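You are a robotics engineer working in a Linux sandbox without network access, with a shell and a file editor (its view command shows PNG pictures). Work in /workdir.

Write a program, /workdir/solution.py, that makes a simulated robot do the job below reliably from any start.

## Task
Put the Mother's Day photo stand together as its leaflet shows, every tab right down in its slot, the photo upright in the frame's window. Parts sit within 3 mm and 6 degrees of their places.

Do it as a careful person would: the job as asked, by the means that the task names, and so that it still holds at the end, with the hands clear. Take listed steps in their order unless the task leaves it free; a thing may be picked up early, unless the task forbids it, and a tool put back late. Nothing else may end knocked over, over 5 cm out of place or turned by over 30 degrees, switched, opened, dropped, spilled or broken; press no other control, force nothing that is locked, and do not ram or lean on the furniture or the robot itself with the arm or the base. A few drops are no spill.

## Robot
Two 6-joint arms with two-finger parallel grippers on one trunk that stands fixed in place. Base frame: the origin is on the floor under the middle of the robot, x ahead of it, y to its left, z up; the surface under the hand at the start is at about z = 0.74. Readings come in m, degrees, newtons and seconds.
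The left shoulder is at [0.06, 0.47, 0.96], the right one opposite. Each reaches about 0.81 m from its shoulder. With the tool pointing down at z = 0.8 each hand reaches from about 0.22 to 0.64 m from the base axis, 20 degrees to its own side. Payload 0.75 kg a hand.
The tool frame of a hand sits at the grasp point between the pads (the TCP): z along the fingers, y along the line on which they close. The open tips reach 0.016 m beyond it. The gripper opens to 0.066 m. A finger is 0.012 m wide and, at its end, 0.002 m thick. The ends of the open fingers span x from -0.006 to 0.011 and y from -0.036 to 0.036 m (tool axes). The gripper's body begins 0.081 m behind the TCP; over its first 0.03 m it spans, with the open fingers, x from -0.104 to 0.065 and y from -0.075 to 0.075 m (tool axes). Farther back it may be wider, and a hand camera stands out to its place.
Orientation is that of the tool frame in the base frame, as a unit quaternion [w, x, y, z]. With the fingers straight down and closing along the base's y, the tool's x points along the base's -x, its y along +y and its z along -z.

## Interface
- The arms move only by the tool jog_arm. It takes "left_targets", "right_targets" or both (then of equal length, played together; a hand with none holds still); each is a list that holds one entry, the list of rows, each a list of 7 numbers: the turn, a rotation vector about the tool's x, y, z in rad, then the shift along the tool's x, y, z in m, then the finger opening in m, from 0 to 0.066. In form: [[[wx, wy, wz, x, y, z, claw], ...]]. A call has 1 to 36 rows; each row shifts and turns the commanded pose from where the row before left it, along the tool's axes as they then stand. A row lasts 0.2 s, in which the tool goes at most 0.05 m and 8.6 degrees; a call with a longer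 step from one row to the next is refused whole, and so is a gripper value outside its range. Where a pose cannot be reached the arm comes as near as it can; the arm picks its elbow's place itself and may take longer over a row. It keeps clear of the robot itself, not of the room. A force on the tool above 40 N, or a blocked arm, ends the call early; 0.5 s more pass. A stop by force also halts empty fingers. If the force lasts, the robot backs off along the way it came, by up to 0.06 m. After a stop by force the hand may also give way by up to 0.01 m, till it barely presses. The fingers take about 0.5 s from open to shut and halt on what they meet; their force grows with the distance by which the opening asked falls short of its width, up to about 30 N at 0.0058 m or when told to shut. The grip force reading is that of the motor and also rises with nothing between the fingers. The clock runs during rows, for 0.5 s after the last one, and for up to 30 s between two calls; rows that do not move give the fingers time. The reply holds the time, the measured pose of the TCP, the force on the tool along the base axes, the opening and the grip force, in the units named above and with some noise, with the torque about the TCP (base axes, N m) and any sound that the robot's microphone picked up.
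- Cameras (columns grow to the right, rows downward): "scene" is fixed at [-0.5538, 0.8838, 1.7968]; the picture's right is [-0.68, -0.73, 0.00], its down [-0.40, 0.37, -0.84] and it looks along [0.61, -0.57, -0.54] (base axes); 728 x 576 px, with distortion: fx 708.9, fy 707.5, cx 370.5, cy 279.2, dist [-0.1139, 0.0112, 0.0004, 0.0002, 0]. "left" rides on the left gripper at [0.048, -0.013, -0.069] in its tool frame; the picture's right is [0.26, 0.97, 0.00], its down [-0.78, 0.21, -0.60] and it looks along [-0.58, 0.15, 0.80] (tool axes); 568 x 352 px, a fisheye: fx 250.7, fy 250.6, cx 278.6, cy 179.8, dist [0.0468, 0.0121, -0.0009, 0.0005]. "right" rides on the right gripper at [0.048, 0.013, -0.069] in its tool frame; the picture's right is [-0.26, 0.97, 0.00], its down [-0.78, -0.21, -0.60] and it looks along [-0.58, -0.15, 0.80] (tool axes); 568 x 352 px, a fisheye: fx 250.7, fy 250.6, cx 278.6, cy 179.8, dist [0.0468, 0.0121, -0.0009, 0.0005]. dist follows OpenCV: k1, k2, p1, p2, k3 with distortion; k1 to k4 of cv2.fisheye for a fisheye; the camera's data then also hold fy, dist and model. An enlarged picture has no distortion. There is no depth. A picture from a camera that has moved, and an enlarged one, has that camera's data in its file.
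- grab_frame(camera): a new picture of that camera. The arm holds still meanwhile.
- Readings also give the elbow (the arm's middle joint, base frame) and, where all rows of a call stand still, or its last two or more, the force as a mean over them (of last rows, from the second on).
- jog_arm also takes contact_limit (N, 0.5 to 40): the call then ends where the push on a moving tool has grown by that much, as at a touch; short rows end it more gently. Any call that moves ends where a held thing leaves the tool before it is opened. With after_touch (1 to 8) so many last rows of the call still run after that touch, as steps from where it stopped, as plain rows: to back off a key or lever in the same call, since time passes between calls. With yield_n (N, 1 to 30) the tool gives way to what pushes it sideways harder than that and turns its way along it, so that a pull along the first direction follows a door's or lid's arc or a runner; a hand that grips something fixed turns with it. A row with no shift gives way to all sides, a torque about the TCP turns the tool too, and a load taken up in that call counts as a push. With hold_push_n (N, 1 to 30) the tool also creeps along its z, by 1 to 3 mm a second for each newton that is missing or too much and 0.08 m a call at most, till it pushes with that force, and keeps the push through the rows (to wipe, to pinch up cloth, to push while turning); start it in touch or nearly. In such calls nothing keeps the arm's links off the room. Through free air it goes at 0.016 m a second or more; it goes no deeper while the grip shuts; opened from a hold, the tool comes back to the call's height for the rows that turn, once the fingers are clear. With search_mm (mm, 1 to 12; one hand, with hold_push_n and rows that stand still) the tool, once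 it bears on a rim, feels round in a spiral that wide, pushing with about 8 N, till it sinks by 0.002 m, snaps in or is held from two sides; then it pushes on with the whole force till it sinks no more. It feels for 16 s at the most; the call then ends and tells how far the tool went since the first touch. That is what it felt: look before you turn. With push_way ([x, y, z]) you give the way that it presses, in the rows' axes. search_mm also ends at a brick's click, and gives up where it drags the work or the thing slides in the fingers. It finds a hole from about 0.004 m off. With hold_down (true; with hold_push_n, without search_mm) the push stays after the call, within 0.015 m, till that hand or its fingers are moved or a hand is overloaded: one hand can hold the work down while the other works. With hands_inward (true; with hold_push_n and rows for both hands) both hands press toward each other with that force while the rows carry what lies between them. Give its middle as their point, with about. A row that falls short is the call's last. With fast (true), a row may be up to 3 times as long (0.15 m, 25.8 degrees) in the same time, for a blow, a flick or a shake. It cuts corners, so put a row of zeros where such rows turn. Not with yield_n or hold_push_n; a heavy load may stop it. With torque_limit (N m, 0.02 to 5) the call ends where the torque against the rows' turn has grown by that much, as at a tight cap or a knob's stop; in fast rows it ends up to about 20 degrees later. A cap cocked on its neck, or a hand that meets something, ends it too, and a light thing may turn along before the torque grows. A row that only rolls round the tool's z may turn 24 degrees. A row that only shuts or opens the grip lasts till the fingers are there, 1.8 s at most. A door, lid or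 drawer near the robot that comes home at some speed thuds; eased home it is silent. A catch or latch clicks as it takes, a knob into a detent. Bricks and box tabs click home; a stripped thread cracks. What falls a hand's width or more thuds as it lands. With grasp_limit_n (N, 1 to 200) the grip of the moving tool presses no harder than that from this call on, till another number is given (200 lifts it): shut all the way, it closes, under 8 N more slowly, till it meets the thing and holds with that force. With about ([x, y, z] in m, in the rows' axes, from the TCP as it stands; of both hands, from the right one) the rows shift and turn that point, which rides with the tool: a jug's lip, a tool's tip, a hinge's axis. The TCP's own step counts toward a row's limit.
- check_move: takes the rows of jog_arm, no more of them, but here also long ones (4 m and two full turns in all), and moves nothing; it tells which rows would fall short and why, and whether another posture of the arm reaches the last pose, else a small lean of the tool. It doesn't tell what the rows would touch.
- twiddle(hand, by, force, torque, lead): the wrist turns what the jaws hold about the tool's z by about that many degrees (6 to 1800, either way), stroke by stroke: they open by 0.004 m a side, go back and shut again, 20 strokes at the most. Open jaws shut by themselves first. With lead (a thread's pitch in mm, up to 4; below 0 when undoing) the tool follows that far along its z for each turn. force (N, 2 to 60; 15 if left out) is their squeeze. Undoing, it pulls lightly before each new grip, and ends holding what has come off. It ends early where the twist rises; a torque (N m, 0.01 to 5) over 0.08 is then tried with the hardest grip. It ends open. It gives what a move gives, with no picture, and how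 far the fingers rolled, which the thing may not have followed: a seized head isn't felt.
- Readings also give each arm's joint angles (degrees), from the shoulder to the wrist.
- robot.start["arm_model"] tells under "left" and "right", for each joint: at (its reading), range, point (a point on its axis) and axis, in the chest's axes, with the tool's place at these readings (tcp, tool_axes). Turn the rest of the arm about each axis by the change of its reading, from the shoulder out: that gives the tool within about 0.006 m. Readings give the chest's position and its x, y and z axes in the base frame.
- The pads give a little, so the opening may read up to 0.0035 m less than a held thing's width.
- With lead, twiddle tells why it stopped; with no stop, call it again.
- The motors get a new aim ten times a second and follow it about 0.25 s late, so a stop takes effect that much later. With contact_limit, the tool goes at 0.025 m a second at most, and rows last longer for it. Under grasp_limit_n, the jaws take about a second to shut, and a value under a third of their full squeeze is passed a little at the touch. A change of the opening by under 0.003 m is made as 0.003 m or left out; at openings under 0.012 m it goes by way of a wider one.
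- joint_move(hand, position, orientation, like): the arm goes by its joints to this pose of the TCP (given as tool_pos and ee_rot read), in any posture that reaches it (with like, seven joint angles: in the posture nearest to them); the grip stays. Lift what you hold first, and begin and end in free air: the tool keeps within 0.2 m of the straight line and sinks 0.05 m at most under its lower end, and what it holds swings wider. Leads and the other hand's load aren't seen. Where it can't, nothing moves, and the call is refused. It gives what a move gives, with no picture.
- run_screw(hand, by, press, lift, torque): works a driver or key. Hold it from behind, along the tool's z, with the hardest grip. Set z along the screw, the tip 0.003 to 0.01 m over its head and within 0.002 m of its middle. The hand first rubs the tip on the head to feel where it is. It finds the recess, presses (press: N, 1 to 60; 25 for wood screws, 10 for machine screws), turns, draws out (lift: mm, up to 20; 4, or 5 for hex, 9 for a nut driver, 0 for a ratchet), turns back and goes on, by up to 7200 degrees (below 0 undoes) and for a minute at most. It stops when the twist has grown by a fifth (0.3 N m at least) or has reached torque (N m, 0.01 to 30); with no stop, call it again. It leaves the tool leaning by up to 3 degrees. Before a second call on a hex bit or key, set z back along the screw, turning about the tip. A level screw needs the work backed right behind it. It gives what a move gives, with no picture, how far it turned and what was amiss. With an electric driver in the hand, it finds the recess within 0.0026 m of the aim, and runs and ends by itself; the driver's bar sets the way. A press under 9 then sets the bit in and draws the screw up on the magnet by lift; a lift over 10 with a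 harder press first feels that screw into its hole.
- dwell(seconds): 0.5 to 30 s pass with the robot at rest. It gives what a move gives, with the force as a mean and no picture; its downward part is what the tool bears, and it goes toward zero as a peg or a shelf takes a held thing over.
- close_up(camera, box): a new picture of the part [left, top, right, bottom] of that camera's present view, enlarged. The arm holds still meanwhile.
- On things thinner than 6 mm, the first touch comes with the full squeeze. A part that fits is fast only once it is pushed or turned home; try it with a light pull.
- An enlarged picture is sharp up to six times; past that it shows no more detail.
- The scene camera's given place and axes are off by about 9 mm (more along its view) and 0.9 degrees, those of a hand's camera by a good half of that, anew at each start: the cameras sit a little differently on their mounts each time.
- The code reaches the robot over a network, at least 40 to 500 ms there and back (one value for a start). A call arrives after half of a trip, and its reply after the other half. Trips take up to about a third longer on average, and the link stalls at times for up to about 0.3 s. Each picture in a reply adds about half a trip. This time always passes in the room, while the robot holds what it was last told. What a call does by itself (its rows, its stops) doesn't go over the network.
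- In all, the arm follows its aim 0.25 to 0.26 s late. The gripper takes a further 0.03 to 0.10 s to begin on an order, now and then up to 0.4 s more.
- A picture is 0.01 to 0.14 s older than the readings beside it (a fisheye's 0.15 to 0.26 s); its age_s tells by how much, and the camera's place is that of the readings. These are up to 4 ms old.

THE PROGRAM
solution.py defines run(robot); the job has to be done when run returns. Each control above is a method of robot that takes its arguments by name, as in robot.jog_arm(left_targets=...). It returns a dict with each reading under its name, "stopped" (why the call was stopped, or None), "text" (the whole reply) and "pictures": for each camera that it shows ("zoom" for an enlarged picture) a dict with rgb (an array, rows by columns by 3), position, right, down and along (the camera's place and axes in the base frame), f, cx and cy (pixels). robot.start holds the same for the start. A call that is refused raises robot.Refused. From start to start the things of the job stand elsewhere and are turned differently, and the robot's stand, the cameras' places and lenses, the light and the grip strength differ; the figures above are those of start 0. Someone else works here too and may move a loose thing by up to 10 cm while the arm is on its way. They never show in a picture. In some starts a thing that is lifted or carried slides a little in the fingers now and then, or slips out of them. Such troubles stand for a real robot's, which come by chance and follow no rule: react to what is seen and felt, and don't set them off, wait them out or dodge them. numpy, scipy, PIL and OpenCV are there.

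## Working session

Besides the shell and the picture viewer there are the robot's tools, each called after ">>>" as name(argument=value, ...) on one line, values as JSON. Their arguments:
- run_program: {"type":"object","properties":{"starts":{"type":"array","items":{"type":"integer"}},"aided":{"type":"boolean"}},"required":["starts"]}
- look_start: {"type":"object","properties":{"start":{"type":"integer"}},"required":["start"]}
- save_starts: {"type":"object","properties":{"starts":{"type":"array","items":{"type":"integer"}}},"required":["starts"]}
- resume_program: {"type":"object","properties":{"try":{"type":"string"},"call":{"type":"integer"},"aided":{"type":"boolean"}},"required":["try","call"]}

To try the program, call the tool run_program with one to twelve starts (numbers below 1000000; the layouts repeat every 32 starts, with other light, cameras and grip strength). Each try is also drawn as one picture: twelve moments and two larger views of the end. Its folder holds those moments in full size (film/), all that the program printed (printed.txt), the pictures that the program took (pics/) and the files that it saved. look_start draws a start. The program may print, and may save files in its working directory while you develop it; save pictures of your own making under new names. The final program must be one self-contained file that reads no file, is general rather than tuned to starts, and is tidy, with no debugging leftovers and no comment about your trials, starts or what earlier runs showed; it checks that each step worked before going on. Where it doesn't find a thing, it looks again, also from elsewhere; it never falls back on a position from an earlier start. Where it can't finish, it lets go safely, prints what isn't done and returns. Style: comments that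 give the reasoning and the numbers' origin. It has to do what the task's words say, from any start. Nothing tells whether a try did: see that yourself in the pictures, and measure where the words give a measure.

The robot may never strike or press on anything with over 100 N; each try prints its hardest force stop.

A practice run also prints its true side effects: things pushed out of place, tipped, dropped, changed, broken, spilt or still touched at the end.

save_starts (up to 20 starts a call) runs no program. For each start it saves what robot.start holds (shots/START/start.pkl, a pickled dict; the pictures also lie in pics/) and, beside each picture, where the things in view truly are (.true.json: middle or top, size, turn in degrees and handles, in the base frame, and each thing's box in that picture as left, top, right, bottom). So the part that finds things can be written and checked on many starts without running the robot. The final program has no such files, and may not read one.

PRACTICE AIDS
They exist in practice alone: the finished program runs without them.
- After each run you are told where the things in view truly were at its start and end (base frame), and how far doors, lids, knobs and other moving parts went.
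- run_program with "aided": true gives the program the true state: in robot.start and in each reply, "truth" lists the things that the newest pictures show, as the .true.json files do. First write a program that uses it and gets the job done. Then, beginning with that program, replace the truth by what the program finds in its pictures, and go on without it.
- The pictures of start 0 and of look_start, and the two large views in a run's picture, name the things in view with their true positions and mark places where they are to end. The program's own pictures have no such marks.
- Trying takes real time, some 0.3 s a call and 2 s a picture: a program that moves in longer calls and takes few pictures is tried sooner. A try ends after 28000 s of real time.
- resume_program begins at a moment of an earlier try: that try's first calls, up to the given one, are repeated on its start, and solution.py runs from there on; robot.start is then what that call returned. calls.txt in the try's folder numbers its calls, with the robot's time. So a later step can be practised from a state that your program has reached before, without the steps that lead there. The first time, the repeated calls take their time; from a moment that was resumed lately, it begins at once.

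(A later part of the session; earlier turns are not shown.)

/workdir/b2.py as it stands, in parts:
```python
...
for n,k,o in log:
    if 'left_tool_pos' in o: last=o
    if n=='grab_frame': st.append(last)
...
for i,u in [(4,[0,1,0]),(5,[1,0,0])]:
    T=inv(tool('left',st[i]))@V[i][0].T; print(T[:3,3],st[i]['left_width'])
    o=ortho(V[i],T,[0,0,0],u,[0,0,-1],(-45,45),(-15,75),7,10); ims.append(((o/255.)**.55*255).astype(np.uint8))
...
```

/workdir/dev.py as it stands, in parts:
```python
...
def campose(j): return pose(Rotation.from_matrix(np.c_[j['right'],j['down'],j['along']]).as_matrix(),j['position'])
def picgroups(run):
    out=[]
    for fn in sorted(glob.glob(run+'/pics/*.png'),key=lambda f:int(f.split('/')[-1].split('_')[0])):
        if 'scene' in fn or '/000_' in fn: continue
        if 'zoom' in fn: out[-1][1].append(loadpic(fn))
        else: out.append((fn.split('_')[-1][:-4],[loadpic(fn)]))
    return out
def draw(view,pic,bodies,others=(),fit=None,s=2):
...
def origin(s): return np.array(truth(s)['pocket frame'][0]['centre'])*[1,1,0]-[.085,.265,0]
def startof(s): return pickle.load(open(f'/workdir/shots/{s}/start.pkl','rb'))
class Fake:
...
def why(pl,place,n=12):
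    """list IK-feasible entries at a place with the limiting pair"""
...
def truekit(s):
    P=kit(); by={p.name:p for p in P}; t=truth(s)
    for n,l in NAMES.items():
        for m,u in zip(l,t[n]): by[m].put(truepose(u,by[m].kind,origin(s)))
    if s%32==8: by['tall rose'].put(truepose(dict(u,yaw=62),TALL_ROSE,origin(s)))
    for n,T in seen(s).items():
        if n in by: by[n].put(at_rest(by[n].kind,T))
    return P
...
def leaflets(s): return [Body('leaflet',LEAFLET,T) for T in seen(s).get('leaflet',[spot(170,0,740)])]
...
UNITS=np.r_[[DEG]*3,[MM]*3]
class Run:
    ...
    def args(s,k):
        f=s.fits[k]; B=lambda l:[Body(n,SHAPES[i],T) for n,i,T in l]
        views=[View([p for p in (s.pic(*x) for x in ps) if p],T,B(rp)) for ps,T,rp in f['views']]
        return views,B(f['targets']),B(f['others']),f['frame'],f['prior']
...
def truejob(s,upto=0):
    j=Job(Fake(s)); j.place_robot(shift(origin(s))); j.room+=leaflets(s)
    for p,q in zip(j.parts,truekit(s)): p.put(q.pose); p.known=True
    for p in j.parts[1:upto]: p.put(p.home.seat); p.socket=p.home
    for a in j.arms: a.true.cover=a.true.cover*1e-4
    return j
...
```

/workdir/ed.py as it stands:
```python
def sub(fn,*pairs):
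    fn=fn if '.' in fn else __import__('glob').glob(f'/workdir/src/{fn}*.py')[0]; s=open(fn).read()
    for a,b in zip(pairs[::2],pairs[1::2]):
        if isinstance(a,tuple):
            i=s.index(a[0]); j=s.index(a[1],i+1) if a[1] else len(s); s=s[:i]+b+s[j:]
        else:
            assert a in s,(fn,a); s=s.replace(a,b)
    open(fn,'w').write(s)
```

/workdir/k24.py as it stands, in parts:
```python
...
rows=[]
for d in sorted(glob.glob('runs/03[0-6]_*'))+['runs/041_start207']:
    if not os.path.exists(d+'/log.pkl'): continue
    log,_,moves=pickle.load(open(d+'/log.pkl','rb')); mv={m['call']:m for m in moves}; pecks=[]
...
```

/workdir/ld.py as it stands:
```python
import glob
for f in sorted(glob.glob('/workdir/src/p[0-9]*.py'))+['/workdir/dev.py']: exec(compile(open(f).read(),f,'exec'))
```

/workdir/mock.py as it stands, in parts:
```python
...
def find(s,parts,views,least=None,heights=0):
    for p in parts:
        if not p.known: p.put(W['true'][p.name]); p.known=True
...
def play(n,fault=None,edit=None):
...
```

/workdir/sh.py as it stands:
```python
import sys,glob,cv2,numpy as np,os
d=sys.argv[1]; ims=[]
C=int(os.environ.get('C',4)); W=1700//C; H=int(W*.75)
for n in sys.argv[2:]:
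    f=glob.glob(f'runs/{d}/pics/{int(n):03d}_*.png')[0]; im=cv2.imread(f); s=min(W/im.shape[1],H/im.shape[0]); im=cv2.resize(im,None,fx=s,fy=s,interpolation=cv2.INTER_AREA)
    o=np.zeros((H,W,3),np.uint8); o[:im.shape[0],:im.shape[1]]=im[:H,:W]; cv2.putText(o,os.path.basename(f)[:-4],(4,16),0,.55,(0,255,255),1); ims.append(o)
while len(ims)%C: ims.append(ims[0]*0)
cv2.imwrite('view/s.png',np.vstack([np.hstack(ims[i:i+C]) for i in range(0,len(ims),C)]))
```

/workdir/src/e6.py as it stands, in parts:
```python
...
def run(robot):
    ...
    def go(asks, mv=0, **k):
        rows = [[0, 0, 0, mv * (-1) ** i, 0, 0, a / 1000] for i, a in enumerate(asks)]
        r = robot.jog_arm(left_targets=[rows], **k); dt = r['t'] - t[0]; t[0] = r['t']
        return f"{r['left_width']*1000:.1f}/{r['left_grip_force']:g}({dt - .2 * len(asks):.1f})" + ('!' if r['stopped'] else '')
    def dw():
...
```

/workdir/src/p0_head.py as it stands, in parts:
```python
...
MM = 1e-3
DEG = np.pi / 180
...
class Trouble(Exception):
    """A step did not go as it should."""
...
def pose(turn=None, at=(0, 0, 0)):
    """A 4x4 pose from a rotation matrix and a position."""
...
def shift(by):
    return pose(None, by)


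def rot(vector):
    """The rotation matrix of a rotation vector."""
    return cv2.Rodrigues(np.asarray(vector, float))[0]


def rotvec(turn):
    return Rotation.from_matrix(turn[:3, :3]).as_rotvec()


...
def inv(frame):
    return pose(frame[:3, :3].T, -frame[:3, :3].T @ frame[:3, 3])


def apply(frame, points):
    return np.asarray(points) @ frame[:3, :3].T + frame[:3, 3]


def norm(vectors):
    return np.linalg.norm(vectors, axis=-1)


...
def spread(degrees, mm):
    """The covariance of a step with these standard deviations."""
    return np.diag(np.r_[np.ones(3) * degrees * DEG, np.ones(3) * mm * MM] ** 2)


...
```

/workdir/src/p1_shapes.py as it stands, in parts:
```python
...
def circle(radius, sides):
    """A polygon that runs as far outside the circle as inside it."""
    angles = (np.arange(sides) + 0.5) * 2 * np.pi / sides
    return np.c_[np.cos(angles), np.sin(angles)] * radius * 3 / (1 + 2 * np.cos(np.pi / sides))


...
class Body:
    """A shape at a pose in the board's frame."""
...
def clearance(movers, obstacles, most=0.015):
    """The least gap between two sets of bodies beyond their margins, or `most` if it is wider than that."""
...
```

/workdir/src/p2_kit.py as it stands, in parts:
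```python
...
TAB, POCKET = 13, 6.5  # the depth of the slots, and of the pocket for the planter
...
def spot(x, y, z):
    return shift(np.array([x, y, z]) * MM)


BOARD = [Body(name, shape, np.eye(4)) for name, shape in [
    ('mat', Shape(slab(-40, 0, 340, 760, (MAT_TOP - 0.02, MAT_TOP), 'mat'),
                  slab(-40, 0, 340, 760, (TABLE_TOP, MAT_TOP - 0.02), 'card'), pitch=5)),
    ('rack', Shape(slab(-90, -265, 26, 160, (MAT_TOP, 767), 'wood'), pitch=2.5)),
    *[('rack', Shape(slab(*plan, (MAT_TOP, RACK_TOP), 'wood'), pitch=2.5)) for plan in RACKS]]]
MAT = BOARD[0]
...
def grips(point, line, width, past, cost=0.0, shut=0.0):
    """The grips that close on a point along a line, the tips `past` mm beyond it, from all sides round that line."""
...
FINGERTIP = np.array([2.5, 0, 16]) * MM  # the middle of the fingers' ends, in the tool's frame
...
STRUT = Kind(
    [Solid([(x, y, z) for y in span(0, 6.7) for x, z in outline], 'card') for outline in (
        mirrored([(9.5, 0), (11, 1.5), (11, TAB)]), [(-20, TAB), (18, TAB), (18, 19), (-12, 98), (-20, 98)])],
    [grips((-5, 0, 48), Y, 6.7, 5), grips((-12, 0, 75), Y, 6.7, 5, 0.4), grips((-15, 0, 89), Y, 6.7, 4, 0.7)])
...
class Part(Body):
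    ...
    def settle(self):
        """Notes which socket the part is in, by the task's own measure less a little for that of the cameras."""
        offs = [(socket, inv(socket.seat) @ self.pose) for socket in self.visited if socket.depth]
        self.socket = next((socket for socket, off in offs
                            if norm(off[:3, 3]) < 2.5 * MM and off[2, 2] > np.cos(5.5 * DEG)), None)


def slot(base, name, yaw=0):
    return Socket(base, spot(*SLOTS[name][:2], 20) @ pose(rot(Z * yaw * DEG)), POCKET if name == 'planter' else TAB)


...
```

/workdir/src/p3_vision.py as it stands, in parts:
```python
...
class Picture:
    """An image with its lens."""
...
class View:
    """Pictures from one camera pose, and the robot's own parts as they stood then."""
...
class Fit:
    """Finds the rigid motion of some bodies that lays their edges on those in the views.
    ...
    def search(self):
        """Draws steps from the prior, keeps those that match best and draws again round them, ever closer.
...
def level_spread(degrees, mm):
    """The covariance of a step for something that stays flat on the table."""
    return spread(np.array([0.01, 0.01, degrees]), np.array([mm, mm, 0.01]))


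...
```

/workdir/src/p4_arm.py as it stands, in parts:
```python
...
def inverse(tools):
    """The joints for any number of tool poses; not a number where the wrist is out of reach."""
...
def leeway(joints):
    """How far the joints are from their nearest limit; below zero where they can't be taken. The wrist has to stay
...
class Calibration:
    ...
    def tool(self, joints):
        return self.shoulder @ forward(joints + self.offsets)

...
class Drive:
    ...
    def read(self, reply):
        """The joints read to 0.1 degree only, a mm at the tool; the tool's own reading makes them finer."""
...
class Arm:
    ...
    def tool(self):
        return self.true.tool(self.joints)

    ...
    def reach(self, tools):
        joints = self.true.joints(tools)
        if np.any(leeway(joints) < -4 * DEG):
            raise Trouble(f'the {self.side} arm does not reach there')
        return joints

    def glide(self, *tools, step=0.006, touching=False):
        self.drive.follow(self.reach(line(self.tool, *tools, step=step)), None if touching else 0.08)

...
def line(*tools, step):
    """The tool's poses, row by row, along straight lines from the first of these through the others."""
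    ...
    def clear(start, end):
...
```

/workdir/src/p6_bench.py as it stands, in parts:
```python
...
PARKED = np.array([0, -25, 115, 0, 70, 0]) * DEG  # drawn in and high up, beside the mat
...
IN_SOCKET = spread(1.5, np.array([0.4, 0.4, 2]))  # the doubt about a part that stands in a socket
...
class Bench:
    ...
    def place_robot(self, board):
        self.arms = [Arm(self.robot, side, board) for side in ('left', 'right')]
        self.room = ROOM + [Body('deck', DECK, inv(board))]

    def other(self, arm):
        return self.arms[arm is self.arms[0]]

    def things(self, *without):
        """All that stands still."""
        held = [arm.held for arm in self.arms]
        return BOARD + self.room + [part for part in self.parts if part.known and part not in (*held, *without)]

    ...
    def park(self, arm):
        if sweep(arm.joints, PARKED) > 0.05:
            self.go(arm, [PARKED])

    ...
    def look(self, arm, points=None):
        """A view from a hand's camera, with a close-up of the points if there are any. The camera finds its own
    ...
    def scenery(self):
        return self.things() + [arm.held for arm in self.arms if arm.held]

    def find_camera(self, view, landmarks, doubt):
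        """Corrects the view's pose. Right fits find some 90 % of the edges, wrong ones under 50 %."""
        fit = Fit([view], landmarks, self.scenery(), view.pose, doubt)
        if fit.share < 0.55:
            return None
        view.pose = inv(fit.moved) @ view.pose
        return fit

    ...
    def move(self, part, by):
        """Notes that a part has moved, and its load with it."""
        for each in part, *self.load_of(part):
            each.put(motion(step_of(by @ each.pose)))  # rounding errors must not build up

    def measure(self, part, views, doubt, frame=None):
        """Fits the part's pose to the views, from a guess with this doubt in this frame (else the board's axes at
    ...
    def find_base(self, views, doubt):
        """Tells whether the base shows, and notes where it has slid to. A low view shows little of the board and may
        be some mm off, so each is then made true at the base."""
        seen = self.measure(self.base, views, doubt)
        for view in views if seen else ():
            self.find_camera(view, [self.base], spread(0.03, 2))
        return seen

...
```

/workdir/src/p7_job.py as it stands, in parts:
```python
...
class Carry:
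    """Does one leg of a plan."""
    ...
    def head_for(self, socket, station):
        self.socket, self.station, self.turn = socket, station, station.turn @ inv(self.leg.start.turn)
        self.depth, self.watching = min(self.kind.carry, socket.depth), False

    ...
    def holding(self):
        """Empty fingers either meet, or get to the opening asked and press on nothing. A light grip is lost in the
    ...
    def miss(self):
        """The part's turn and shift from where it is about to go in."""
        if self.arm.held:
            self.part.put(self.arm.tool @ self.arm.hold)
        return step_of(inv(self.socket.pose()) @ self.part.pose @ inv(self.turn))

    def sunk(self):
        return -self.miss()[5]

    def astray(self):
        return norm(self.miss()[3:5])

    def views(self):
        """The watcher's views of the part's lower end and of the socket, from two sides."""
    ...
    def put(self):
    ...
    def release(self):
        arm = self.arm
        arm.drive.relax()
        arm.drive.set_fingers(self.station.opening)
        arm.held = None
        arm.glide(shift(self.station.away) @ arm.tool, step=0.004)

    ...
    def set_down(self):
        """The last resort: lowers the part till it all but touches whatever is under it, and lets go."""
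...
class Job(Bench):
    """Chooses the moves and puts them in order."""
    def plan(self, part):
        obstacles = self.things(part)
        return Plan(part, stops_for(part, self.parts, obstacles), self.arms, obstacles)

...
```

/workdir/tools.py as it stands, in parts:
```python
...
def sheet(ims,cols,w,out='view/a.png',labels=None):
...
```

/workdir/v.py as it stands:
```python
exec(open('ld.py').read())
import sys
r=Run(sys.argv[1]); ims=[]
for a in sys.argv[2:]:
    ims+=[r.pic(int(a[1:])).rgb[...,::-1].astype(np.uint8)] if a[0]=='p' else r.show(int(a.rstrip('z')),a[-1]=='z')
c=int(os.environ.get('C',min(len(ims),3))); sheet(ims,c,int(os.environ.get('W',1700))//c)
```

```bash
cd /workdir; python3 - <<'E'
from ed import sub
sub('p4','''GRAIN = np.repeat([0.01 * DEG, 0.1 * MM], 3)  # the robot rounds each row to this
''','''GRAIN = np.repeat([0.01 * DEG, 0.1 * MM], 3)  # the robot rounds each row to this
LEANS = np.array([pose(rot([*way, 0])) for size in np.arange(0, 4.1, 0.25) for way in circle(size * DEG, 12)])
''','''    def reach(self, tools):
        joints = self.true.joints(tools)
        if np.any(leeway(joints) < -4 * DEG):
            raise Trouble(f'the {self.side} arm does not reach there')
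        return joints
''','''    def reach(self, tools):
        """The joints for these poses. A stretched arm has only a few mm to spare, and must not be stranded for
        want of them, so where need be the hand leans a little about the end of what it holds."""
        pivot = shift(self.hold[:3, 3] if self.held else FINGERTIP)
        joints = self.true.joints(tools[..., None, :, :] @ pivot @ LEANS @ inv(pivot))
        usable = leeway(joints) > -4 * DEG
        if not usable.any(-1).all():
            raise Trouble(f'the {self.side} arm does not reach there')
        return np.take_along_axis(joints, usable.argmax(-1)[..., None, None], -2)[..., 0, :]
''')
sub('p2','''                            if norm(off[:3, 3]) < 2.5 * MM and off[2, 2] > np.cos(5.5 * DEG)), None)
''','''                            if norm(off[:3, 3]) < 2.5 * MM and off[2, 2] > np.cos(5.5 * DEG)), None)
        # A socket leads a part more exactly than a poor view shows it. Only the strut's spare slot is too long.
        if self.socket and self.kind is not STRUT:
            self.put(self.socket.seat)
''')
sub('p6','''    def load_of(self, part):
        """The parts that sit in a part, those that sit in these, and so on."""
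        guests = [guest for guest in self.parts if guest.socket and guest.socket.host is part]
        return sum(map(self.load_of, guests), guests)
''','''    def guests(self, host):
        return [part for part in self.parts if part.socket and part.socket.host is host]

    def load_of(self, part):
        """The parts that sit in a part, those that sit in these, and so on."""
        return sum(map(self.load_of, self.guests(part)), self.guests(part))

    def landmarks(self, body):
        """What tells where a body is. The base has few edges across its length, so what stands in it counts too."""
        return BOARD if body is MAT else [body] + self.guests(body) * (body is self.base)
''','''        fit = Fit(views, [part], self.scenery(), frame, doubt, spacing=5)
        seen = bool''','''        fit = Fit(views, self.landmarks(part), self.scenery(), frame, doubt, spacing=5)
        seen = bool''','''            self.find_camera(view, [self.base], spread(0.03, 2))''','''            self.find_camera(view, self.landmarks(self.base), spread(0.03, 2))''')
sub('p7','''        seen = bench.measure(part, [bench.look(arm)], spread(1.5, 0.3) if part.socket else level_spread(3, 2))
''','''        views = [bench.look(arm)]
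        if self.source.host is not MAT:
            bench.measure(bench.base, views, level_spread(1.5, 3))
        seen = bench.measure(part, views, spread(1.5, 0.3) if part.socket else level_spread(3, 2))
''','''        views, landmarks = self.views(), BOARD if host is MAT else [host]
''','''        views = self.views()
''','''bench.find_camera(view, landmarks, spread(0.03, 2)) for view in views])''','''bench.find_camera(view, bench.landmarks(host), spread(0.03, 2)) for view in views])''',
'''            bench.find_camera(view, landmarks, spread(0.03, 0.3))''','''            bench.find_camera(view, BOARD if host is MAT else [host], spread(0.03, 0.3))''',
'''        """After trouble: puts the part back if it is still in the fingers, and gets the open hand clear."""
        arm = self.arm
        if not (arm.held and self.holding()):
            self.miss()
            self.station = self.leg.start
            return self.release()
        try:
            if self.astray() < 0.03 and self.sunk() > -0.02:
                arm.glide(shift(Z * (0.025 + self.sunk())) @ arm.tool, step=0.004)
            self.bench.park(self.watcher)
            self.head_for(self.source, self.leg.start)
            self.put()
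        finally:
            if arm.held:
                self.set_down()
''','''        """After trouble: gets the open hand clear. If the part is still in the fingers, it is first put back or,
        failing that, tried once more where it was going."""
        arm = self.arm
        for place in (self.source, self.leg.start), (self.leg.socket, self.leg.end), None:
            if not (arm.held and self.holding()):
                self.miss()
                self.station = self.leg.start
                return self.release()
            if not place:
                return self.set_down()
            with contextlib.suppress(Trouble):
                if self.astray() < 0.03 and self.sunk() > -0.02:
                    arm.glide(shift(Z * (0.025 + self.sunk())) @ arm.tool, step=0.004)
                self.bench.park(self.watcher)
                self.head_for(*place)
                return self.put()
''')
E
cat > k26.py <<'E'
"""coarse view alignment on the base with and without guests: compare shares, and the following fine step"""
exec(open('ld.py').read())
import sys
for n in sys.argv[1:]:
    r=Run(n); out=[]
    for k,f in enumerate(r.fits):
        if f['targets'][0][0]=='base' and len(f['views'])==1 and len(f['views'][0][0])==2:
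            V,T,others,frame,prior=r.args(k); base=T[0]
            guests=[b for b in others if b.name in('strut','frame','dress form','letter O','left letter M','right letter M','planter') and abs(apply(inv(base.pose),b.pose[:3,3])[:2]/(.05,.12)).max()<1 and b.pose[2,3]<.764]
            if not guests: continue
            g=Fit(V,T+guests,others,frame,prior); out.append((k,f['share'],g.share,norm(g.step[3:]-f['step'][3:])/MM))
    out=np.array(out); print(n,len(out),'low shares',np.sort(out[:,1])[:4],np.sort(out[:,2])[:6],'diff',np.percentile(out[:,3],[50,90,97,100]))
E
export OMP_NUM_THREADS=1; (timeout 550 python3 k26.py 41.207 36.101 36.106 36.111 > /tmp/a1 2>&1 & timeout 550 python3 k26.py 36.112 36.118 36.122 36.131 > /tmp/a2 2>&1; wait); cat /tmp/a1 /tmp/a2
```

```text
41.207 65 low shares [0. 0. 0. 0.] [0.   0.   0.   0.65 0.7  0.73] diff [0.51 1.71 2.1  5.47]
36.101 54 low shares [0.62 0.65 0.76 0.8 ] [0.65 0.67 0.7  0.75 0.76 0.77] diff [0.44 1.92 2.79 3.57]
36.106 50 low shares [0. 0. 0. 0.] [0.   0.   0.   0.   0.65 0.67] diff [0.52 1.82 2.25 2.92]
36.111 76 low shares [0. 0. 0. 0.] [0.   0.   0.   0.   0.63 0.63] diff [0.48 1.41 1.88 2.8 ]
36.112 71 low shares [0.   0.   0.   0.79] [0.   0.   0.   0.67 0.73 0.74] diff [0.44 1.19 1.75 2.28]
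36.118 71 low shares [0.   0.   0.   0.75] [0.   0.   0.   0.7  0.75 0.75] diff [0.35 0.96 1.75 1.94]
36.122 83 low shares [0. 0. 0. 0.] [0.   0.   0.   0.   0.57 0.61] diff [0.4  1.22 1.69 2.83]
36.131 59 low shares [0.   0.   0.   0.67] [0.   0.   0.   0.65 0.65 0.66] diff [0.39 1.29 1.74 2.84]
```

```bash
cd /workdir; cat > k27.py <<'E'
exec(open('ld.py').read())
import sys
out=[]
for n in sys.argv[1:]:
    r=Run(n)
    for k,f in enumerate(r.fits[:-5]):
        p=r.fits[k+5]
        if f['targets'][0][0]=='base' and len(f['views'])==2 and r.fits[k+1]['targets'][0][0]=='base' and np.allclose(p['prior'],IN_SOCKET,atol=0) and p['targets'][0][0]!='strut':
            V,T,others,frame,prior=r.args(k); j=Job(Fake(0)); j.base.put(T[0].pose); by={b.name:b for b in others}
            j.room=[b for b in others if b.name in('table','wall','deck','leaflet')]
            for q in j.parts[1:]:
                q.known=q.name in by
                if q.known: q.put(by[q.name].pose); q.visited+=[q.home,slot(j.base,'right')]; q.settle()
            part=[q for q in j.parts if q.name==p['targets'][0][0]][0]; so=part.socket; res=[]
            if not so: continue
            part.socket=None
            j.measure(j.base,V,level_spread(1.5,3)); part.put(so.seat); [j.find_camera(v,j.landmarks(j.base),spread(.03,2)) for v in V]
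            close=[View(v.pictures[1:],v.pose,v.robot_parts) for v in V]; [j.find_camera(v,[j.base],spread(.03,.3)) for v in close]
            g=Fit(close,[part],j.scenery(),shift(part.pose[:3,3]),IN_SOCKET,spacing=5)
            out.append([p['share'],*np.abs(p['step'][2:]/UNITS[2:]),g.share,*np.abs(g.step[2:]/UNITS[2:])])
out=np.array(out); print(len(out)); print(out.mean(0)); print(np.percentile(out,[0,90,100],axis=0))
E
export OMP_NUM_THREADS=1; (timeout 550 python3 k27.py 41.207 36.101 36.106 36.111 36.96 > /tmp/a1 2>&1 & timeout 550 python3 k27.py 36.112 36.118 36.122 36.131 36.137 36.150 > /tmp/a2 2>&1; wait); cat /tmp/a1 /tmp/a2
```

```text
34
[0.91 0.19 0.17 0.22 0.2  0.91 0.2  0.19 0.18 0.15]
[[0.6  0.   0.01 0.01 0.   0.62 0.01 0.01 0.01 0.  ]
 [0.99 0.4  0.31 0.48 0.51 0.99 0.38 0.34 0.34 0.35]
 [1.   0.61 0.63 1.09 0.69 1.   0.59 0.62 0.48 0.77]]
39
[0.92 0.27 0.21 0.2  0.23 0.93 0.32 0.18 0.18 0.21]
[[0.5  0.01 0.03 0.01 0.   0.55 0.   0.   0.   0.  ]
 [0.99 0.5  0.43 0.34 0.45 0.99 0.57 0.31 0.33 0.42]
 [1.   0.98 0.58 0.62 0.85 1.   1.   0.45 0.41 0.77]]
```

```bash
cd /workdir
cat > k28.py <<'E'
exec(open('mock.py').read().split("if __name__")[0])
j=truejob(16); a=j.arms[1]
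for e in 26,23.4,18,13:
    a.drive.joints=np.array([52.8,70.1,e,-16.3,68,-118.7])*DEG; L=line(a.tool,shift(Z*.03)@a.tool,step=.004); t=time.time(); q=a.reach(L)
    print(e,round(time.time()-t,3),q[:,2]/DEG,np.array([norm(rotvec(inv(l)@a.true.tool(x))) for l,x in zip(L,q)])/DEG)
_in=Carry.insert
for fails in 1,2,3:
    c={'n':0}
    def ins(s):
        if s.part.name=='letter O' and c['n']<fails: c['n']+=1; raise Trouble('forced')
        _in(s)
    Carry.insert=ins; play(200+fails)
E
export OMP_NUM_THREADS=1; timeout 550 python3 k28.py | cut -c1-300 &
cat > k29.py <<'E'
exec(open('ld.py').read())
G=picgroups('keep/037_start208'); S=''.join(s[0].upper() if len(p)==1 else s[0] for s,p in G); print(S)
class R:
    start=startof(16)
    def grab_frame(s,camera): return {'pictures':{camera:s.cur[0]}}
r=R(); j=Job(r); j.place_robot(shift(origin(208))); j.room+=leaflets(208)
def view(i):
    side,r.cur=G[i]; arm=j.arms[side=='right']
    if i>1: j.other(arm).drive.joints=PARKED
    arm.drive.joints=inverse(inv(shift(arm.drive.place))@campose(r.cur[0])@inv(arm.true.given[1]))
    v=j.look(arm)
    if len(r.cur)>1: v.pictures.append(Picture(r.cur[1])); v.pictures[1].tint=v.pictures[0].tint
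    return v
for i in range(18): view(i)
j.move(j.base,shift([-.010,-.026,0]))
for p in j.parts[1:7]: p.put(p.home.seat); p.socket=p.home
for p,q in zip(j.parts[10:],truekit(208)[10:]): p.put(q.pose); p.known=True
O=j.parts[7]; O.known=False; O.socket=None; j.arms[0].drive.width=.019; j.arms[1].drive.width=.043
k=S.rindex('R')+3; V=[view(i) for i in range(k,k+12)]
pickle.dump((V,[p.pose for p in j.parts],[a.true.errors for a in j.arms]),open('/tmp/v208.pkl','wb'))
for W in V[3:6],V[9:12]:
    print(j.find_base(W,level_spread(1.5,3))); O.known=False; j.find([O],W,heights=(0,.02,.04,.06,.08)); print(O.known,O.middle+origin(208),O.pose[:3,:3].T.ravel())
pl=j.plan(O); print(pl.cost); why(pl,0,10)
sheet([draw(v,v.pictures[-1],[O],j.things(O)) for v in V[3:6]+W],3,500)
E
python3 k29.py 2>&1 | grep -v "sighting\| part " > /tmp/a2; wait; cat /tmp/a2
```

```text
26 0.001 [25.85 25.67 25.44 25.18 24.87 24.52 24.12 25.16] [0.   0.   0.   0.   0.   0.   0.   0.26]
23.4 0.001 [24.6  24.26 25.32 24.93 24.48 24.01 24.92 24.37] [0.26 0.26 0.51 0.51 0.51 0.51 0.77 0.77]
18 0.001 [24.76 24.14 24.92 24.23 24.94 24.18 24.82 24.01] [1.02 1.02 1.28 1.28 1.53 1.53 1.79 1.79]
13 0.001 [24.22 24.76 25.25 24.32 24.75 25.14 24.1  24.44] [1.28 1.53 1.79 1.79 2.05 2.3  2.3  2.56]
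201 688 65s ok {'slide base [ -6. -30.]': 1, 'forced': 1}
202 609 45s ok {'forced': 1}
203 635 39s ok {'forced': 1}
LRLLLLLLLLRRRRRRRRRrrrRllllllllLrrrrrrrrrrrrrrrrrrrrrrrrrrrrrrrrLrrrrLrrrrrrrrRlllllllllllRllllRllrrrlllrrrlllrrrlllrrrlllrrrlllrrrlllrrrlll
True
True [0.48 0.03 0.77] [ 0.75  0.01 -0.66  0.43 -0.77  0.47 -0.51 -0.63 -0.58]
True
True [0.48 0.02 0.77] [ 0.76 -0.   -0.65  0.23 -0.93  0.27 -0.61 -0.36 -0.71]
inf
  l g317 w30 z[ 0.9  -0.01 -0.44] x[-0.44  0.03 -0.9 ] c0.5 -9.0 palm/mat
  l g315 w30 z[ 0.83 -0.   -0.55] x[-0.55  0.03 -0.83] c0.5 -0.5 finger/part
  l g312 w30 z[ 0.76 -0.   -0.65] x[ 0.65 -0.03  0.76] c0.6 -5.8 palm/mat
  l g313 w30 z[ 0.76 -0.   -0.65] x[-0.65  0.03 -0.76] c0.6 -0.8 finger/part
  l g310 w30 z[ 0.66  0.   -0.75] x[ 0.75 -0.03  0.66] c0.7 -1.6 finger/part
  l g311 w30 z[ 0.66  0.   -0.75] x[-0.75  0.03 -0.66] c0.7 -1.6 finger/part
  l g308 w30 z[ 0.56  0.01 -0.83] x[ 0.83 -0.03  0.56] c0.8 -1.8 finger/part
  l g309 w30 z[ 0.56  0.01 -0.83] x[-0.83  0.03 -0.56] c0.8 -1.8 finger/part
  l g219 w30 z[ 0.83  0.03 -0.55] x[-0.53 -0.23 -0.81] c0.8 -0.5 finger/base
  l g217 w30 z[ 0.76 -0.   -0.65] x[-0.64 -0.23 -0.74] c0.9 -0.7 finger/base
```

View /workdir/view/a.png

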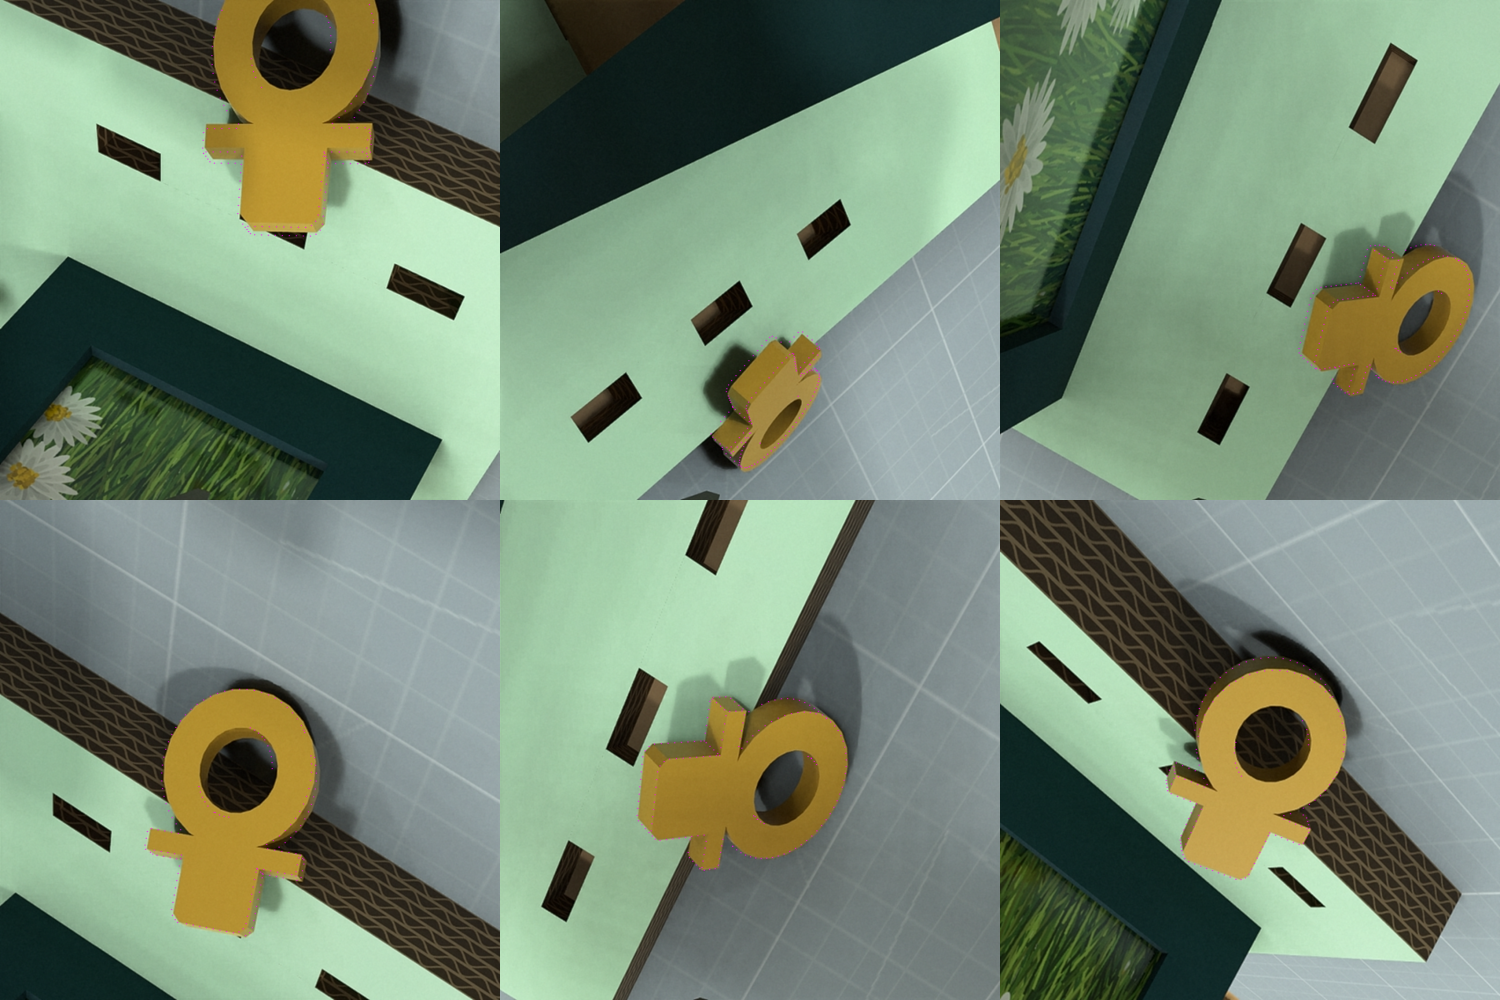

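```bash
cd /workdir; python3 - <<'E'
import glob,re
n=0
for f in sorted(glob.glob('runs/0[234]*/notes.txt')):
    if int(f[5:8])<26: continue
    n+=1; L=open(f).read().split('\n'); cur=''
    for i,l in enumerate(L):
        if 'PLAN' in l: cur=re.sub(r' [\d.inf]+ \[.*','',l.split('PLAN ')[1])
        if 'BACK OUT' in l:
            nx=[x for x in L[i:] if 'PLAN' in x or 'ADVANCE' in x][:2]
            print(f[5:-10],cur,'|',l[:95].replace('BACK OUT','').replace('arm stopped: stopped in ',''),'|',nx[-1][:40] if nx else '')
print(n)
E
```

```text
026_start2 first short rose | [584]  the first short rose has left the fingers | [704] PLAN second short rose 4.59 [('rig
026_start2 second short rose | [715]  the second short rose has left the fingers | [874] PLAN second short rose 2.63 [('rig
026_start2 second short rose | [805]  the second short rose has left the fingers | [897] PLAN second short rose 2.95 [('rig
026_start2 second short rose | [884]  the right row 3 (right hand): the held thing left the to | [939] PLAN tall rose 0.83 [('left', 0.01
026_start2 tall rose | [959]  the tall rose has left the fingers | [1068] PLAN tall rose 0.80 [('left', 0.0
026_start2 tall rose | [1052]  the tall rose has left the fingers | [1100] PLAN tall rose 0.76 [('left', 0.0
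026_start2 tall rose | [1083]  the tall rose has left the fingers | [1100] PLAN tall rose 0.76 [('left', 0.0
026_start21 first short rose | [527]  the right row 3 (right hand): the held thing left the to | [594] PLAN second short rose 0.62 [('rig
026_start21 second short rose | [624]  the second short rose is not between the fingers | [680] PLAN second short rose 0.72 [('rig
026_start21 second short rose | [668]  the second short rose is not between the fingers | [722] PLAN second short rose 0.65 [('rig
026_start21 second short rose | [710]  the second short rose is not between the fingers | [764] PLAN second short rose 0.63 [('rig
026_start21 second short rose | [752]  the second short rose is not between the fingers | [807] PLAN second short rose 0.63 [('rig
026_start21 second short rose | [794]  the second short rose is not between the fingers | [850] PLAN second short rose 0.76 [('rig
026_start21 second short rose | [837]  the second short rose is not between the fingers | [893] PLAN second short rose 0.71 [('rig
026_start21 second short rose | [880]  the second short rose is not between the fingers | [937] PLAN tall rose 0.63 [('right', 0.0
026_start21 second short rose | [923]  the second short rose is not between the fingers | [981] PLAN tall rose 0.63 [('right', 0.0
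026_start21 tall rose | [968]  the tall rose is not between the fingers | [1023] PLAN tall rose 0.66 [('right', 0.
026_start21 tall rose | [1011]  the tall rose is not between the fingers | [1066] PLAN tall rose 0.62 [('right', 0.
026_start21 tall rose | [1054]  the tall rose is not between the fingers | [1110] PLAN tall rose 0.62 [('right', 0.
026_start21 tall rose | [1097]  the tall rose is not between the fingers | [1152] PLAN tall rose 0.61 [('right', 0.
026_start21 tall rose | [1140]  the tall rose is not between the fingers | [1195] PLAN tall rose 0.61 [('right', 0.
026_start21 tall rose | [1183]  the tall rose is not between the fingers | [1238] PLAN tall rose 0.65 [('right', 0.
026_start21 tall rose | [1226]  the tall rose is not between the fingers | [1238] PLAN tall rose 0.65 [('right', 0.
026_start21 tall rose | [1268]  the tall rose is not between the fingers | 
026_start3 first short rose | [499]  the first short rose is not between the fingers | [555] PLAN first short rose 0.60 [('righ
026_start3 first short rose | [543]  the first short rose is not between the fingers | [600] PLAN first short rose 0.76 [('righ
026_start3 first short rose | [587]  the first short rose is not between the fingers | [645] PLAN first short rose 0.75 [('righ
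026_start3 first short rose | [631]  the first short rose is not between the fingers | [688] PLAN first short rose 0.86 [('righ
026_start3 first short rose | [675]  the first short rose is not between the fingers | [731] PLAN first short rose 0.81 [('righ
026_start3 first short rose | [718]  the first short rose is not between the fingers | [774] PLAN first short rose 0.78 [('righ
026_start3 first short rose | [761]  the first short rose is not between the fingers | [819] PLAN second short rose 0.79 [('rig
026_start3 first short rose | [805]  the first short rose is not between the fingers | [840] PLAN second short rose 0.81 [('rig
026_start3 second short rose | [828]  the right row 4 (right hand): the held thing left the to | [861] PLAN second short rose 0.89 [('rig
026_start3 second short rose | [848]  the right row 4 (right hand): the held thing left the to | [881] PLAN second short rose 0.89 [('rig
026_start3 second short rose | [869]  the right row 4 (right hand): the held thing left the to | [923] PLAN second short rose 0.73 [('rig
026_start3 second short rose | [911]  the second short rose is not between the fingers | [966] PLAN second short rose 0.72 [('rig
026_start3 second short rose | [953]  the second short rose is not between the fingers | [1008] PLAN second short rose 0.65 [('ri
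026_start3 second short rose | [996]  the second short rose is not between the fingers | [1051] PLAN second short rose 0.62 [('ri
026_start3 second short rose | [1038]  the second short rose is not between the fingers | [1093] PLAN second short rose 0.67 [('ri
026_start3 second short rose | [1081]  the second short rose is not between the fingers | [1135] PLAN second short rose 0.61 [('ri
026_start3 second short rose | [1123]  the second short rose is not between the fingers | [1177] PLAN tall rose 1.57 [('right', 0.
026_start3 second short rose | [1165]  the second short rose is not between the fingers | [1221] PLAN tall rose 1.91 [('right', 0.
026_start3 tall rose | [1208]  the tall rose is not between the fingers | [1265] PLAN tall rose 4.27 [('right', 0.
026_start3 tall rose | [1252]  the tall rose is not between the fingers | [1308] PLAN tall rose 5.17 [('right', 0.
026_start3 tall rose | [1295]  the tall rose is not between the fingers | [1351] PLAN tall rose 2.93 [('right', 0.
026_start3 tall rose | [1338]  the tall rose is not between the fingers | [1395] PLAN tall rose 5.67 [('right', 0.
026_start3 tall rose | [1381]  the tall rose is not between the fingers | [1439] PLAN tall rose 5.58 [('right', 0.
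026_start3 tall rose | [1425]  the tall rose is not between the fingers | [1482] PLAN tall rose 6.59 [('right', 0.
026_start3 tall rose | [1469]  the tall rose is not between the fingers | [1482] PLAN tall rose 6.59 [('right', 0.
026_start3 tall rose | [1513]  the tall rose is not between the fingers | 
026_start4 first short rose | [92]  the first short rose is not between the fingers | [105] PLAN first short rose 9.45 [('righ
026_start4 first short rose | [136]  the first short rose is not between the fingers | [150] PLAN first short rose 9.99 [('righ
026_start4 first short rose | [181]  the first short rose is not between the fingers | [193] PLAN first short rose 9.19 [('righ
026_start4 first short rose | [224]  the first short rose is not between the fingers | [237] PLAN first short rose 9.67 [('righ
026_start4 first short rose | [267]  the first short rose is not between the fingers | [281] PLAN second short rose 6.99 [('rig
026_start4 second short rose | [313]  the second short rose is not between the fingers | [326] PLAN second short rose 9.88 [('rig
026_start4 second short rose | [357]  the second short rose is not between the fingers | [370] PLAN second short rose 10.19 [('ri
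026_start4 second short rose | [401]  the second short rose is not between the fingers | [416] PLAN second short rose 10.07 [('ri
026_start4 second short rose | [447]  the second short rose is not between the fingers | [461] PLAN second short rose 10.18 [('ri
026_start4 second short rose | [492]  the second short rose is not between the fingers | [527] PLAN first short rose 7.33 [('righ
026_start4 first short rose | [569]  the first short rose is not between the fingers | [581] PLAN first short rose 10.15 [('rig
026_start4 first short rose | [611]  the first short rose is not between the fingers | [626] PLAN first short rose 10.95 [('rig
026_start4 first short rose | [657]  the first short rose is not between the fingers | [670] PLAN first short rose 10.15 [('rig
026_start4 first short rose | [700]  the first short rose is not between the fingers | [713] PLAN first short rose 10.91 [('rig
026_start4 first short rose | [743]  the first short rose is not between the fingers | [756] PLAN second short rose 10.20 [('ri
026_start4 second short rose | [786]  the second short rose is not between the fingers | [798] PLAN second short rose 10.90 [('ri
026_start4 second short rose | [829]  the second short rose is not between the fingers | [842] PLAN second short rose 8.35 [('rig
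026_start4 second short rose | [873]  the second short rose is not between the fingers | [885] PLAN second short rose 8.54 [('rig
026_start4 second short rose | [916]  the second short rose is not between the fingers | [929] PLAN second short rose 8.49 [('rig
026_start4 second short rose | [960]  the second short rose is not between the fingers | [993] PLAN first short rose inf []
026_start4 second short rose | [1037]  the second short rose is not between the fingers | [1050] PLAN second short rose 7.01 [('ri
026_start4 second short rose | [1080]  the second short rose is not between the fingers | [1095] PLAN second short rose 7.99 [('ri
026_start4 second short rose | [1126]  the second short rose is not between the fingers | [1139] PLAN second short rose 7.57 [('ri
026_start4 second short rose | [1170]  the second short rose is not between the fingers | [1182] PLAN second short rose 7.43 [('ri
026_start4 second short rose | [1213]  the second short rose is not between the fingers | [1243] PLAN first short rose 8.88 [('rig
026_start4 second short rose | [1797]  the second short rose is not between the fingers | [1821] PLAN second short rose inf []
026_start4 tall rose | [1951]  the tall rose is not between the fingers | [2006] PLAN tall rose 0.81 [('right', 0.
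026_start4 tall rose | [1993]  the tall rose is not between the fingers | [2049] PLAN tall rose 0.76 [('right', 0.
026_start4 tall rose | [2036]  the tall rose is not between the fingers | [2092] PLAN tall rose 0.81 [('right', 0.
026_start4 tall rose | [2079]  the tall rose is not between the fingers | [2136] PLAN tall rose 0.81 [('right', 0.
026_start4 tall rose | [2122]  the tall rose is not between the fingers | [2180] PLAN tall rose 0.76 [('right', 0.
026_start4 tall rose | [2167]  the tall rose is not between the fingers | [2223] PLAN tall rose 0.64 [('right', 0.
026_start4 tall rose | [2211]  the tall rose is not between the fingers | [2223] PLAN tall rose 0.64 [('right', 0.
026_start4 tall rose | [2254]  the tall rose is not between the fingers | 
029_start21 second short rose | [232]  the second short rose is not between the fingers | [258] PLAN second short rose 0.73 [('rig
029_start21 second short rose | [299]  the second short rose is not between the fingers | [323] PLAN second short rose 1.71 [('rig
029_start3 second short rose | [220]  the second short rose is not between the fingers | [244] PLAN second short rose 0.76 [('rig
029_start3 second short rose | [289]  the second short rose is not between the fingers | [385] ADVANCE second short rose 
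029_start4 first short rose | [248]  the first short rose is not between the fingers | [272] PLAN first short rose 0.71 [('righ
029_start4 second short rose | [467]  the second short rose is not between the fingers | 
029_start57 tall rose | [433]  the tall rose is not between the fingers | [458] PLAN tall rose 1.23 [('right', 0.0
030_start15 letter O | [398]  the letter O or its place is not to be seen | [591] ADVANCE letter O 
030_start27 second short rose | [839]  the second short rose is not between the fingers | [865] ADVANCE left letter M 
030_start29 letter O | [472]  the letter O or its place is not to be seen | [575] PLAN letter O 2.24 [('right', 0.03
031_start29 letter O | [120]  the letter O is not seen as it should sit over its place | [265] ADVANCE letter O 
031_start6 letter O | [240]  the letter O is not seen as it should sit over its place | [278] PLAN letter O 1.38 [('right', 0.03
032_start43 second short rose | [769]  the second short rose is not between the fingers | [791] PLAN second short rose 0.77 [('rig
032_start50 first short rose | [672]  the first short rose is not between the fingers | [703] PLAN first short rose 0.91 [('righ
032_start51 letter O | [438]  the right arm does not reach there | [477] PLAN letter O 2.71 [('right', 0.03
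032_start51 letter O | [499]  the right arm does not reach there | [546] PLAN letter O 2.75 [('right', 0.03
032_start63 letter O | [497]  the right arm does not reach there | [533] PLAN letter O 2.81 [('right', 0.03
033_start36 right letter M | [630]  the right row 1 (right hand): the force on the tool pass | [651] PLAN right letter M 2.59 [('right'
033_start55 second short rose | [788]  the second short rose is not between the fingers | [814] PLAN second short rose 3.29 [('rig
035_start111 left letter M | [503]  the left letter M is not between the fingers | [590] ADVANCE heart crest 
036_start122 second short rose | [717]  the second short rose is not seen as it should sit over its place | [749] PLAN second short rose 3.60 [('rig
036_start122 tall rose | [907]  the tall rose has slid too far in the fingers | [940] PLAN tall rose 1.64 [('right', 0.0
041_start207 left letter M | [430]  the left row 5 (left hand): the held thing left the tool | [457] PLAN left letter M 2.87 [('left', 
82
```

```bash
cd /workdir; cat > k30.py <<'E'
exec(open('ld.py').read())
import re
r=Run('41.207')
for i in 427,428,429,430,431,465,466,467:
    o=r.log[i-1][2]; print(i,np.array(o['left_tool_pos'])*1000,o['left_ft_force'],o['left_width'],o['left_grip_force'],o['text'][-90:].replace('\n','|') if i==430 else '')
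rows=[]
for d in sorted(glob.glob('runs/03[0-6]_*'))+['runs/041_start207']:
    if not os.path.exists(d+'/log.pkl'): continue
    L=open(d+'/notes.txt').read().split('\n'); log=None; cur=None
    for l in L:
        if 'PLAN' in l: cur=l if re.search(r"left letter M [\d.]+ \[\('left'",l) else None
        if cur and '] pick' in l: pk=l
        if cur and '] shut' in l:
            log=log or pickle.load(open(d+'/log.pkl','rb'))[0]; c=int(l[1:l.index(']')]); a,b,e=(log[c+k][2] for k in(-2,-1,0))
            rows.append((b['left_width']*1000,e['left_width']*1000,*np.subtract(b['left_tool_pos'],a['left_tool_pos'])*1000,*map(float,pk[pk.index('pick')+6:-1].split()[3:]),float(cur.split('array([')[1].split(',')[0]),float(d[5:8]+'.'+d.split('start')[1].zfill(3))))
np.set_printoptions(precision=3); R=np.array(sorted(rows,key=lambda r:r[1])); print(len(R)); print(R[:8]); print(R.mean(0),R.std(0)); print(np.unique(R[:,8],return_counts=True))
E
python3 k30.py; C=3 W=1500 python3 v.py 41.207 551 578 549z
```

```text
427 [456.   17.5 825.5] [-0.3, 0.4, 1.4] 0.0357 0.1 
428 [457.3  16.9 805.3] [-4.0, 4.9, 1.2] 0.0357 0.0 
429 [458.5  16.7 805.5] [-4.8, 7.4, 0.8] 0.031 31.9 
430 [459.   15.9 825.6] [-2.7, 3.7, -0.4] 0.0 24.9 ow 5 (left hand): the held thing left the tool; the commanded pose is now the measured one
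431 [459.9  15.6 827.1] [0.5, 1.0, -3.2] 0.0 25.2 
465 [456.8  18.6 802.4] [-4.0, 5.1, 1.1] 0.036 0.0 
466 [456.7  18.6 802.3] [-3.4, 4.8, 2.3] 0.0307 31.7 
467 [456.8  18.4 840.2] [0.0, 0.1, -2.4] 0.0307 31.6 
44
[[31.     0.     1.2   -0.2    0.2   -0.96  -0.03  -0.04   0.38  41.207]
 [30.7   30.7    0.7   -0.9    0.2    0.69   0.01   0.42   0.38  30.013]
 [30.7   30.7   -0.1    0.    -0.1    0.61  -0.12   0.12   0.61  41.207]
 [30.8   30.8    0.2   -0.3    0.1   -0.98  -0.05   0.73   0.38  30.008]
 [30.8   30.8    1.3   -0.8    0.5    0.12   0.44  -0.26   0.38  30.009]
 [30.8   30.8    1.7   -0.3    0.7    0.61   0.48  -0.12   0.38  31.001]
 [30.8   30.8    0.1   -0.5    0.    -0.21  -0.01  -0.06   0.38  32.033]
 [30.8   30.8    0.3   -0.3    0.1    0.44   0.18   0.35   0.71  32.049]]
[30.898 30.186  0.641 -0.45   0.116  0.043  0.225 -0.088  0.414 33.202] [0.125 4.605 0.474 0.403 0.296 0.987 0.879 0.887 0.082 2.681]
(array([0.38, 0.5 , 0.61, 0.71]), array([37,  2,  4,  1]))
551 0.93 43 [-0.77 -2.02  0.12 -0.13  0.04  0.01]
578 0.99 72 [ 0.21  0.11 -0.19 -0.    0.01  0.02]
549 0.97 269 [-0.08  0.29 -0.4   0.05 -0.2  -0.1 ]
```

```bash
cd /workdir; python3 - <<'E'
from ed import sub
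sub('p2','''    [grips((0, 0, TAB + 20), Y, 32, 5), grips((0, 0, TAB + 27), Y, 32, 4, 0.3), grips((0, 0, TAB + 16), X, 6, 4, 0.2)])
''','''    [grips((0, 0, TAB + 20), Y, 32, 5), grips((0, 0, TAB + 27), Y, 32, 4, 0.3), grips((0, 0, TAB + 16), X, 6, 4, 0.2),
     grips((0, 0, TAB + 20), Y, 32, -1, 10)])  # with the very tips, should it have fallen flat
''','''     grips((0, 0, TAB + 29), X, 6, 5, 0.2)])
''','''     *[grips((0, 0, TAB + 17), rot(X * lean * DEG) @ Y, 30.5, -1, 10) for lean in (-7.5, 7.5)],
     grips((0, 0, TAB + 29), X, 6, 5, 0.2)])
''')
E
cat > k31.py <<'E'
exec(open('ld.py').read())
rng=np.random.default_rng(0)
V,P,E=pickle.load(open('/tmp/v208.pkl','rb')); j=truejob(16,7)
for p,T in zip(j.parts,P): p.put(T)
O=j.parts[7]; O.socket=None; t=time.time(); pl=j.plan(O); print(pl.cost,time.time()-t,[(l.arm.side,l.grip.cost,l.grip.tool[:3,2]) for l in pl.legs])
for k in 7,8:
    out=[]
    for i in range(14):
        j=truejob(rng.integers(32),k); p=j.parts[k]; p.socket=None
        while True:
            on=i%3==0; at=(rng.uniform(-50,-20),rng.uniform(-40,100),769) if on else (rng.uniform(-130,-30),rng.uniform(-330,120),749)
            R=pose(rot(Z*rng.uniform(0,6.3)))@p.kind.rests[rng.integers(2)]; T=spot(*at)@shift(-apply(R,p.kind.middle)*(1,1,0))@R
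            if clearance([Body('x',p.shape,shift(Z*MM)@T)],j.things(p))>0: break
        p.put(T); t=time.time(); pl=j.plan(p); out.append(f"{'B'*on}{pl.cost:.0f}/{len(pl.legs)}/{time.time()-t:.0f}s")
    print(p.name,*out)
E
export OMP_NUM_THREADS=1; timeout 500 python3 k31.py; ls src; cat src/x6.py
```

```text
1.773711779032722 0.21535563468933105 [('right', np.float64(0.2025), array([ 0.71,  0.09, -0.7 ]))]
letter O Binf/0/0s 13/1/0s inf/0/0s Binf/0/0s inf/0/0s 14/1/0s Binf/0/0s inf/0/0s inf/0/0s Binf/0/0s 25/2/2s inf/0/0s Binf/0/0s inf/0/0s
left letter M Binf/0/0s 26/2/1s 27/2/1s B14/1/0s inf/0/0s 27/2/1s B14/1/0s inf/0/0s 26/2/1s Binf/0/0s inf/0/0s 13/1/0s Binf/0/0s 26/2/1s
e1.py
e2.py
e3.py
e4.py
e5.py
e6.py
exp2.py
exp_lib.py
kin0.py
p0_head.py
p1_shapes.py
p2_kit.py
p3_vision.py
p4_arm.py
p5_plan.py
p6_bench.py
p7_job.py
x1.py
x2.py
x3.py
x4.py
x5.py
x6.py
x7.py
z_dev.py

# frame and letters only; the first pecks of the O and the right M are made to miss
Job.unfinished = lambda s: [p for p in s.parts[2:3] + s.parts[7:10] if p.socket is not p.home]
Job.cornered = lambda s, p: False
_peck, _aim = Carry.peck, Carry.aim
def _pk(s):
    s.n = getattr(s, 'n', 0) + 1
    s.off = 0.002 * (s.n <= {'letter O': 9, 'right letter M': 5}.get(s.part.name, 0))
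    try: return _peck(s)
    finally: s.off = 0
Carry.peck = _pk
Carry.aim = lambda s, *a, **k: shift(X * getattr(s, 'off', 0)) @ _aim(s, *a, **k)
_adv = Job.advance
def _a(s):
    if len(LOG) > 560: raise SystemError('too long')
    _adv(s)
Job.advance = _a
```

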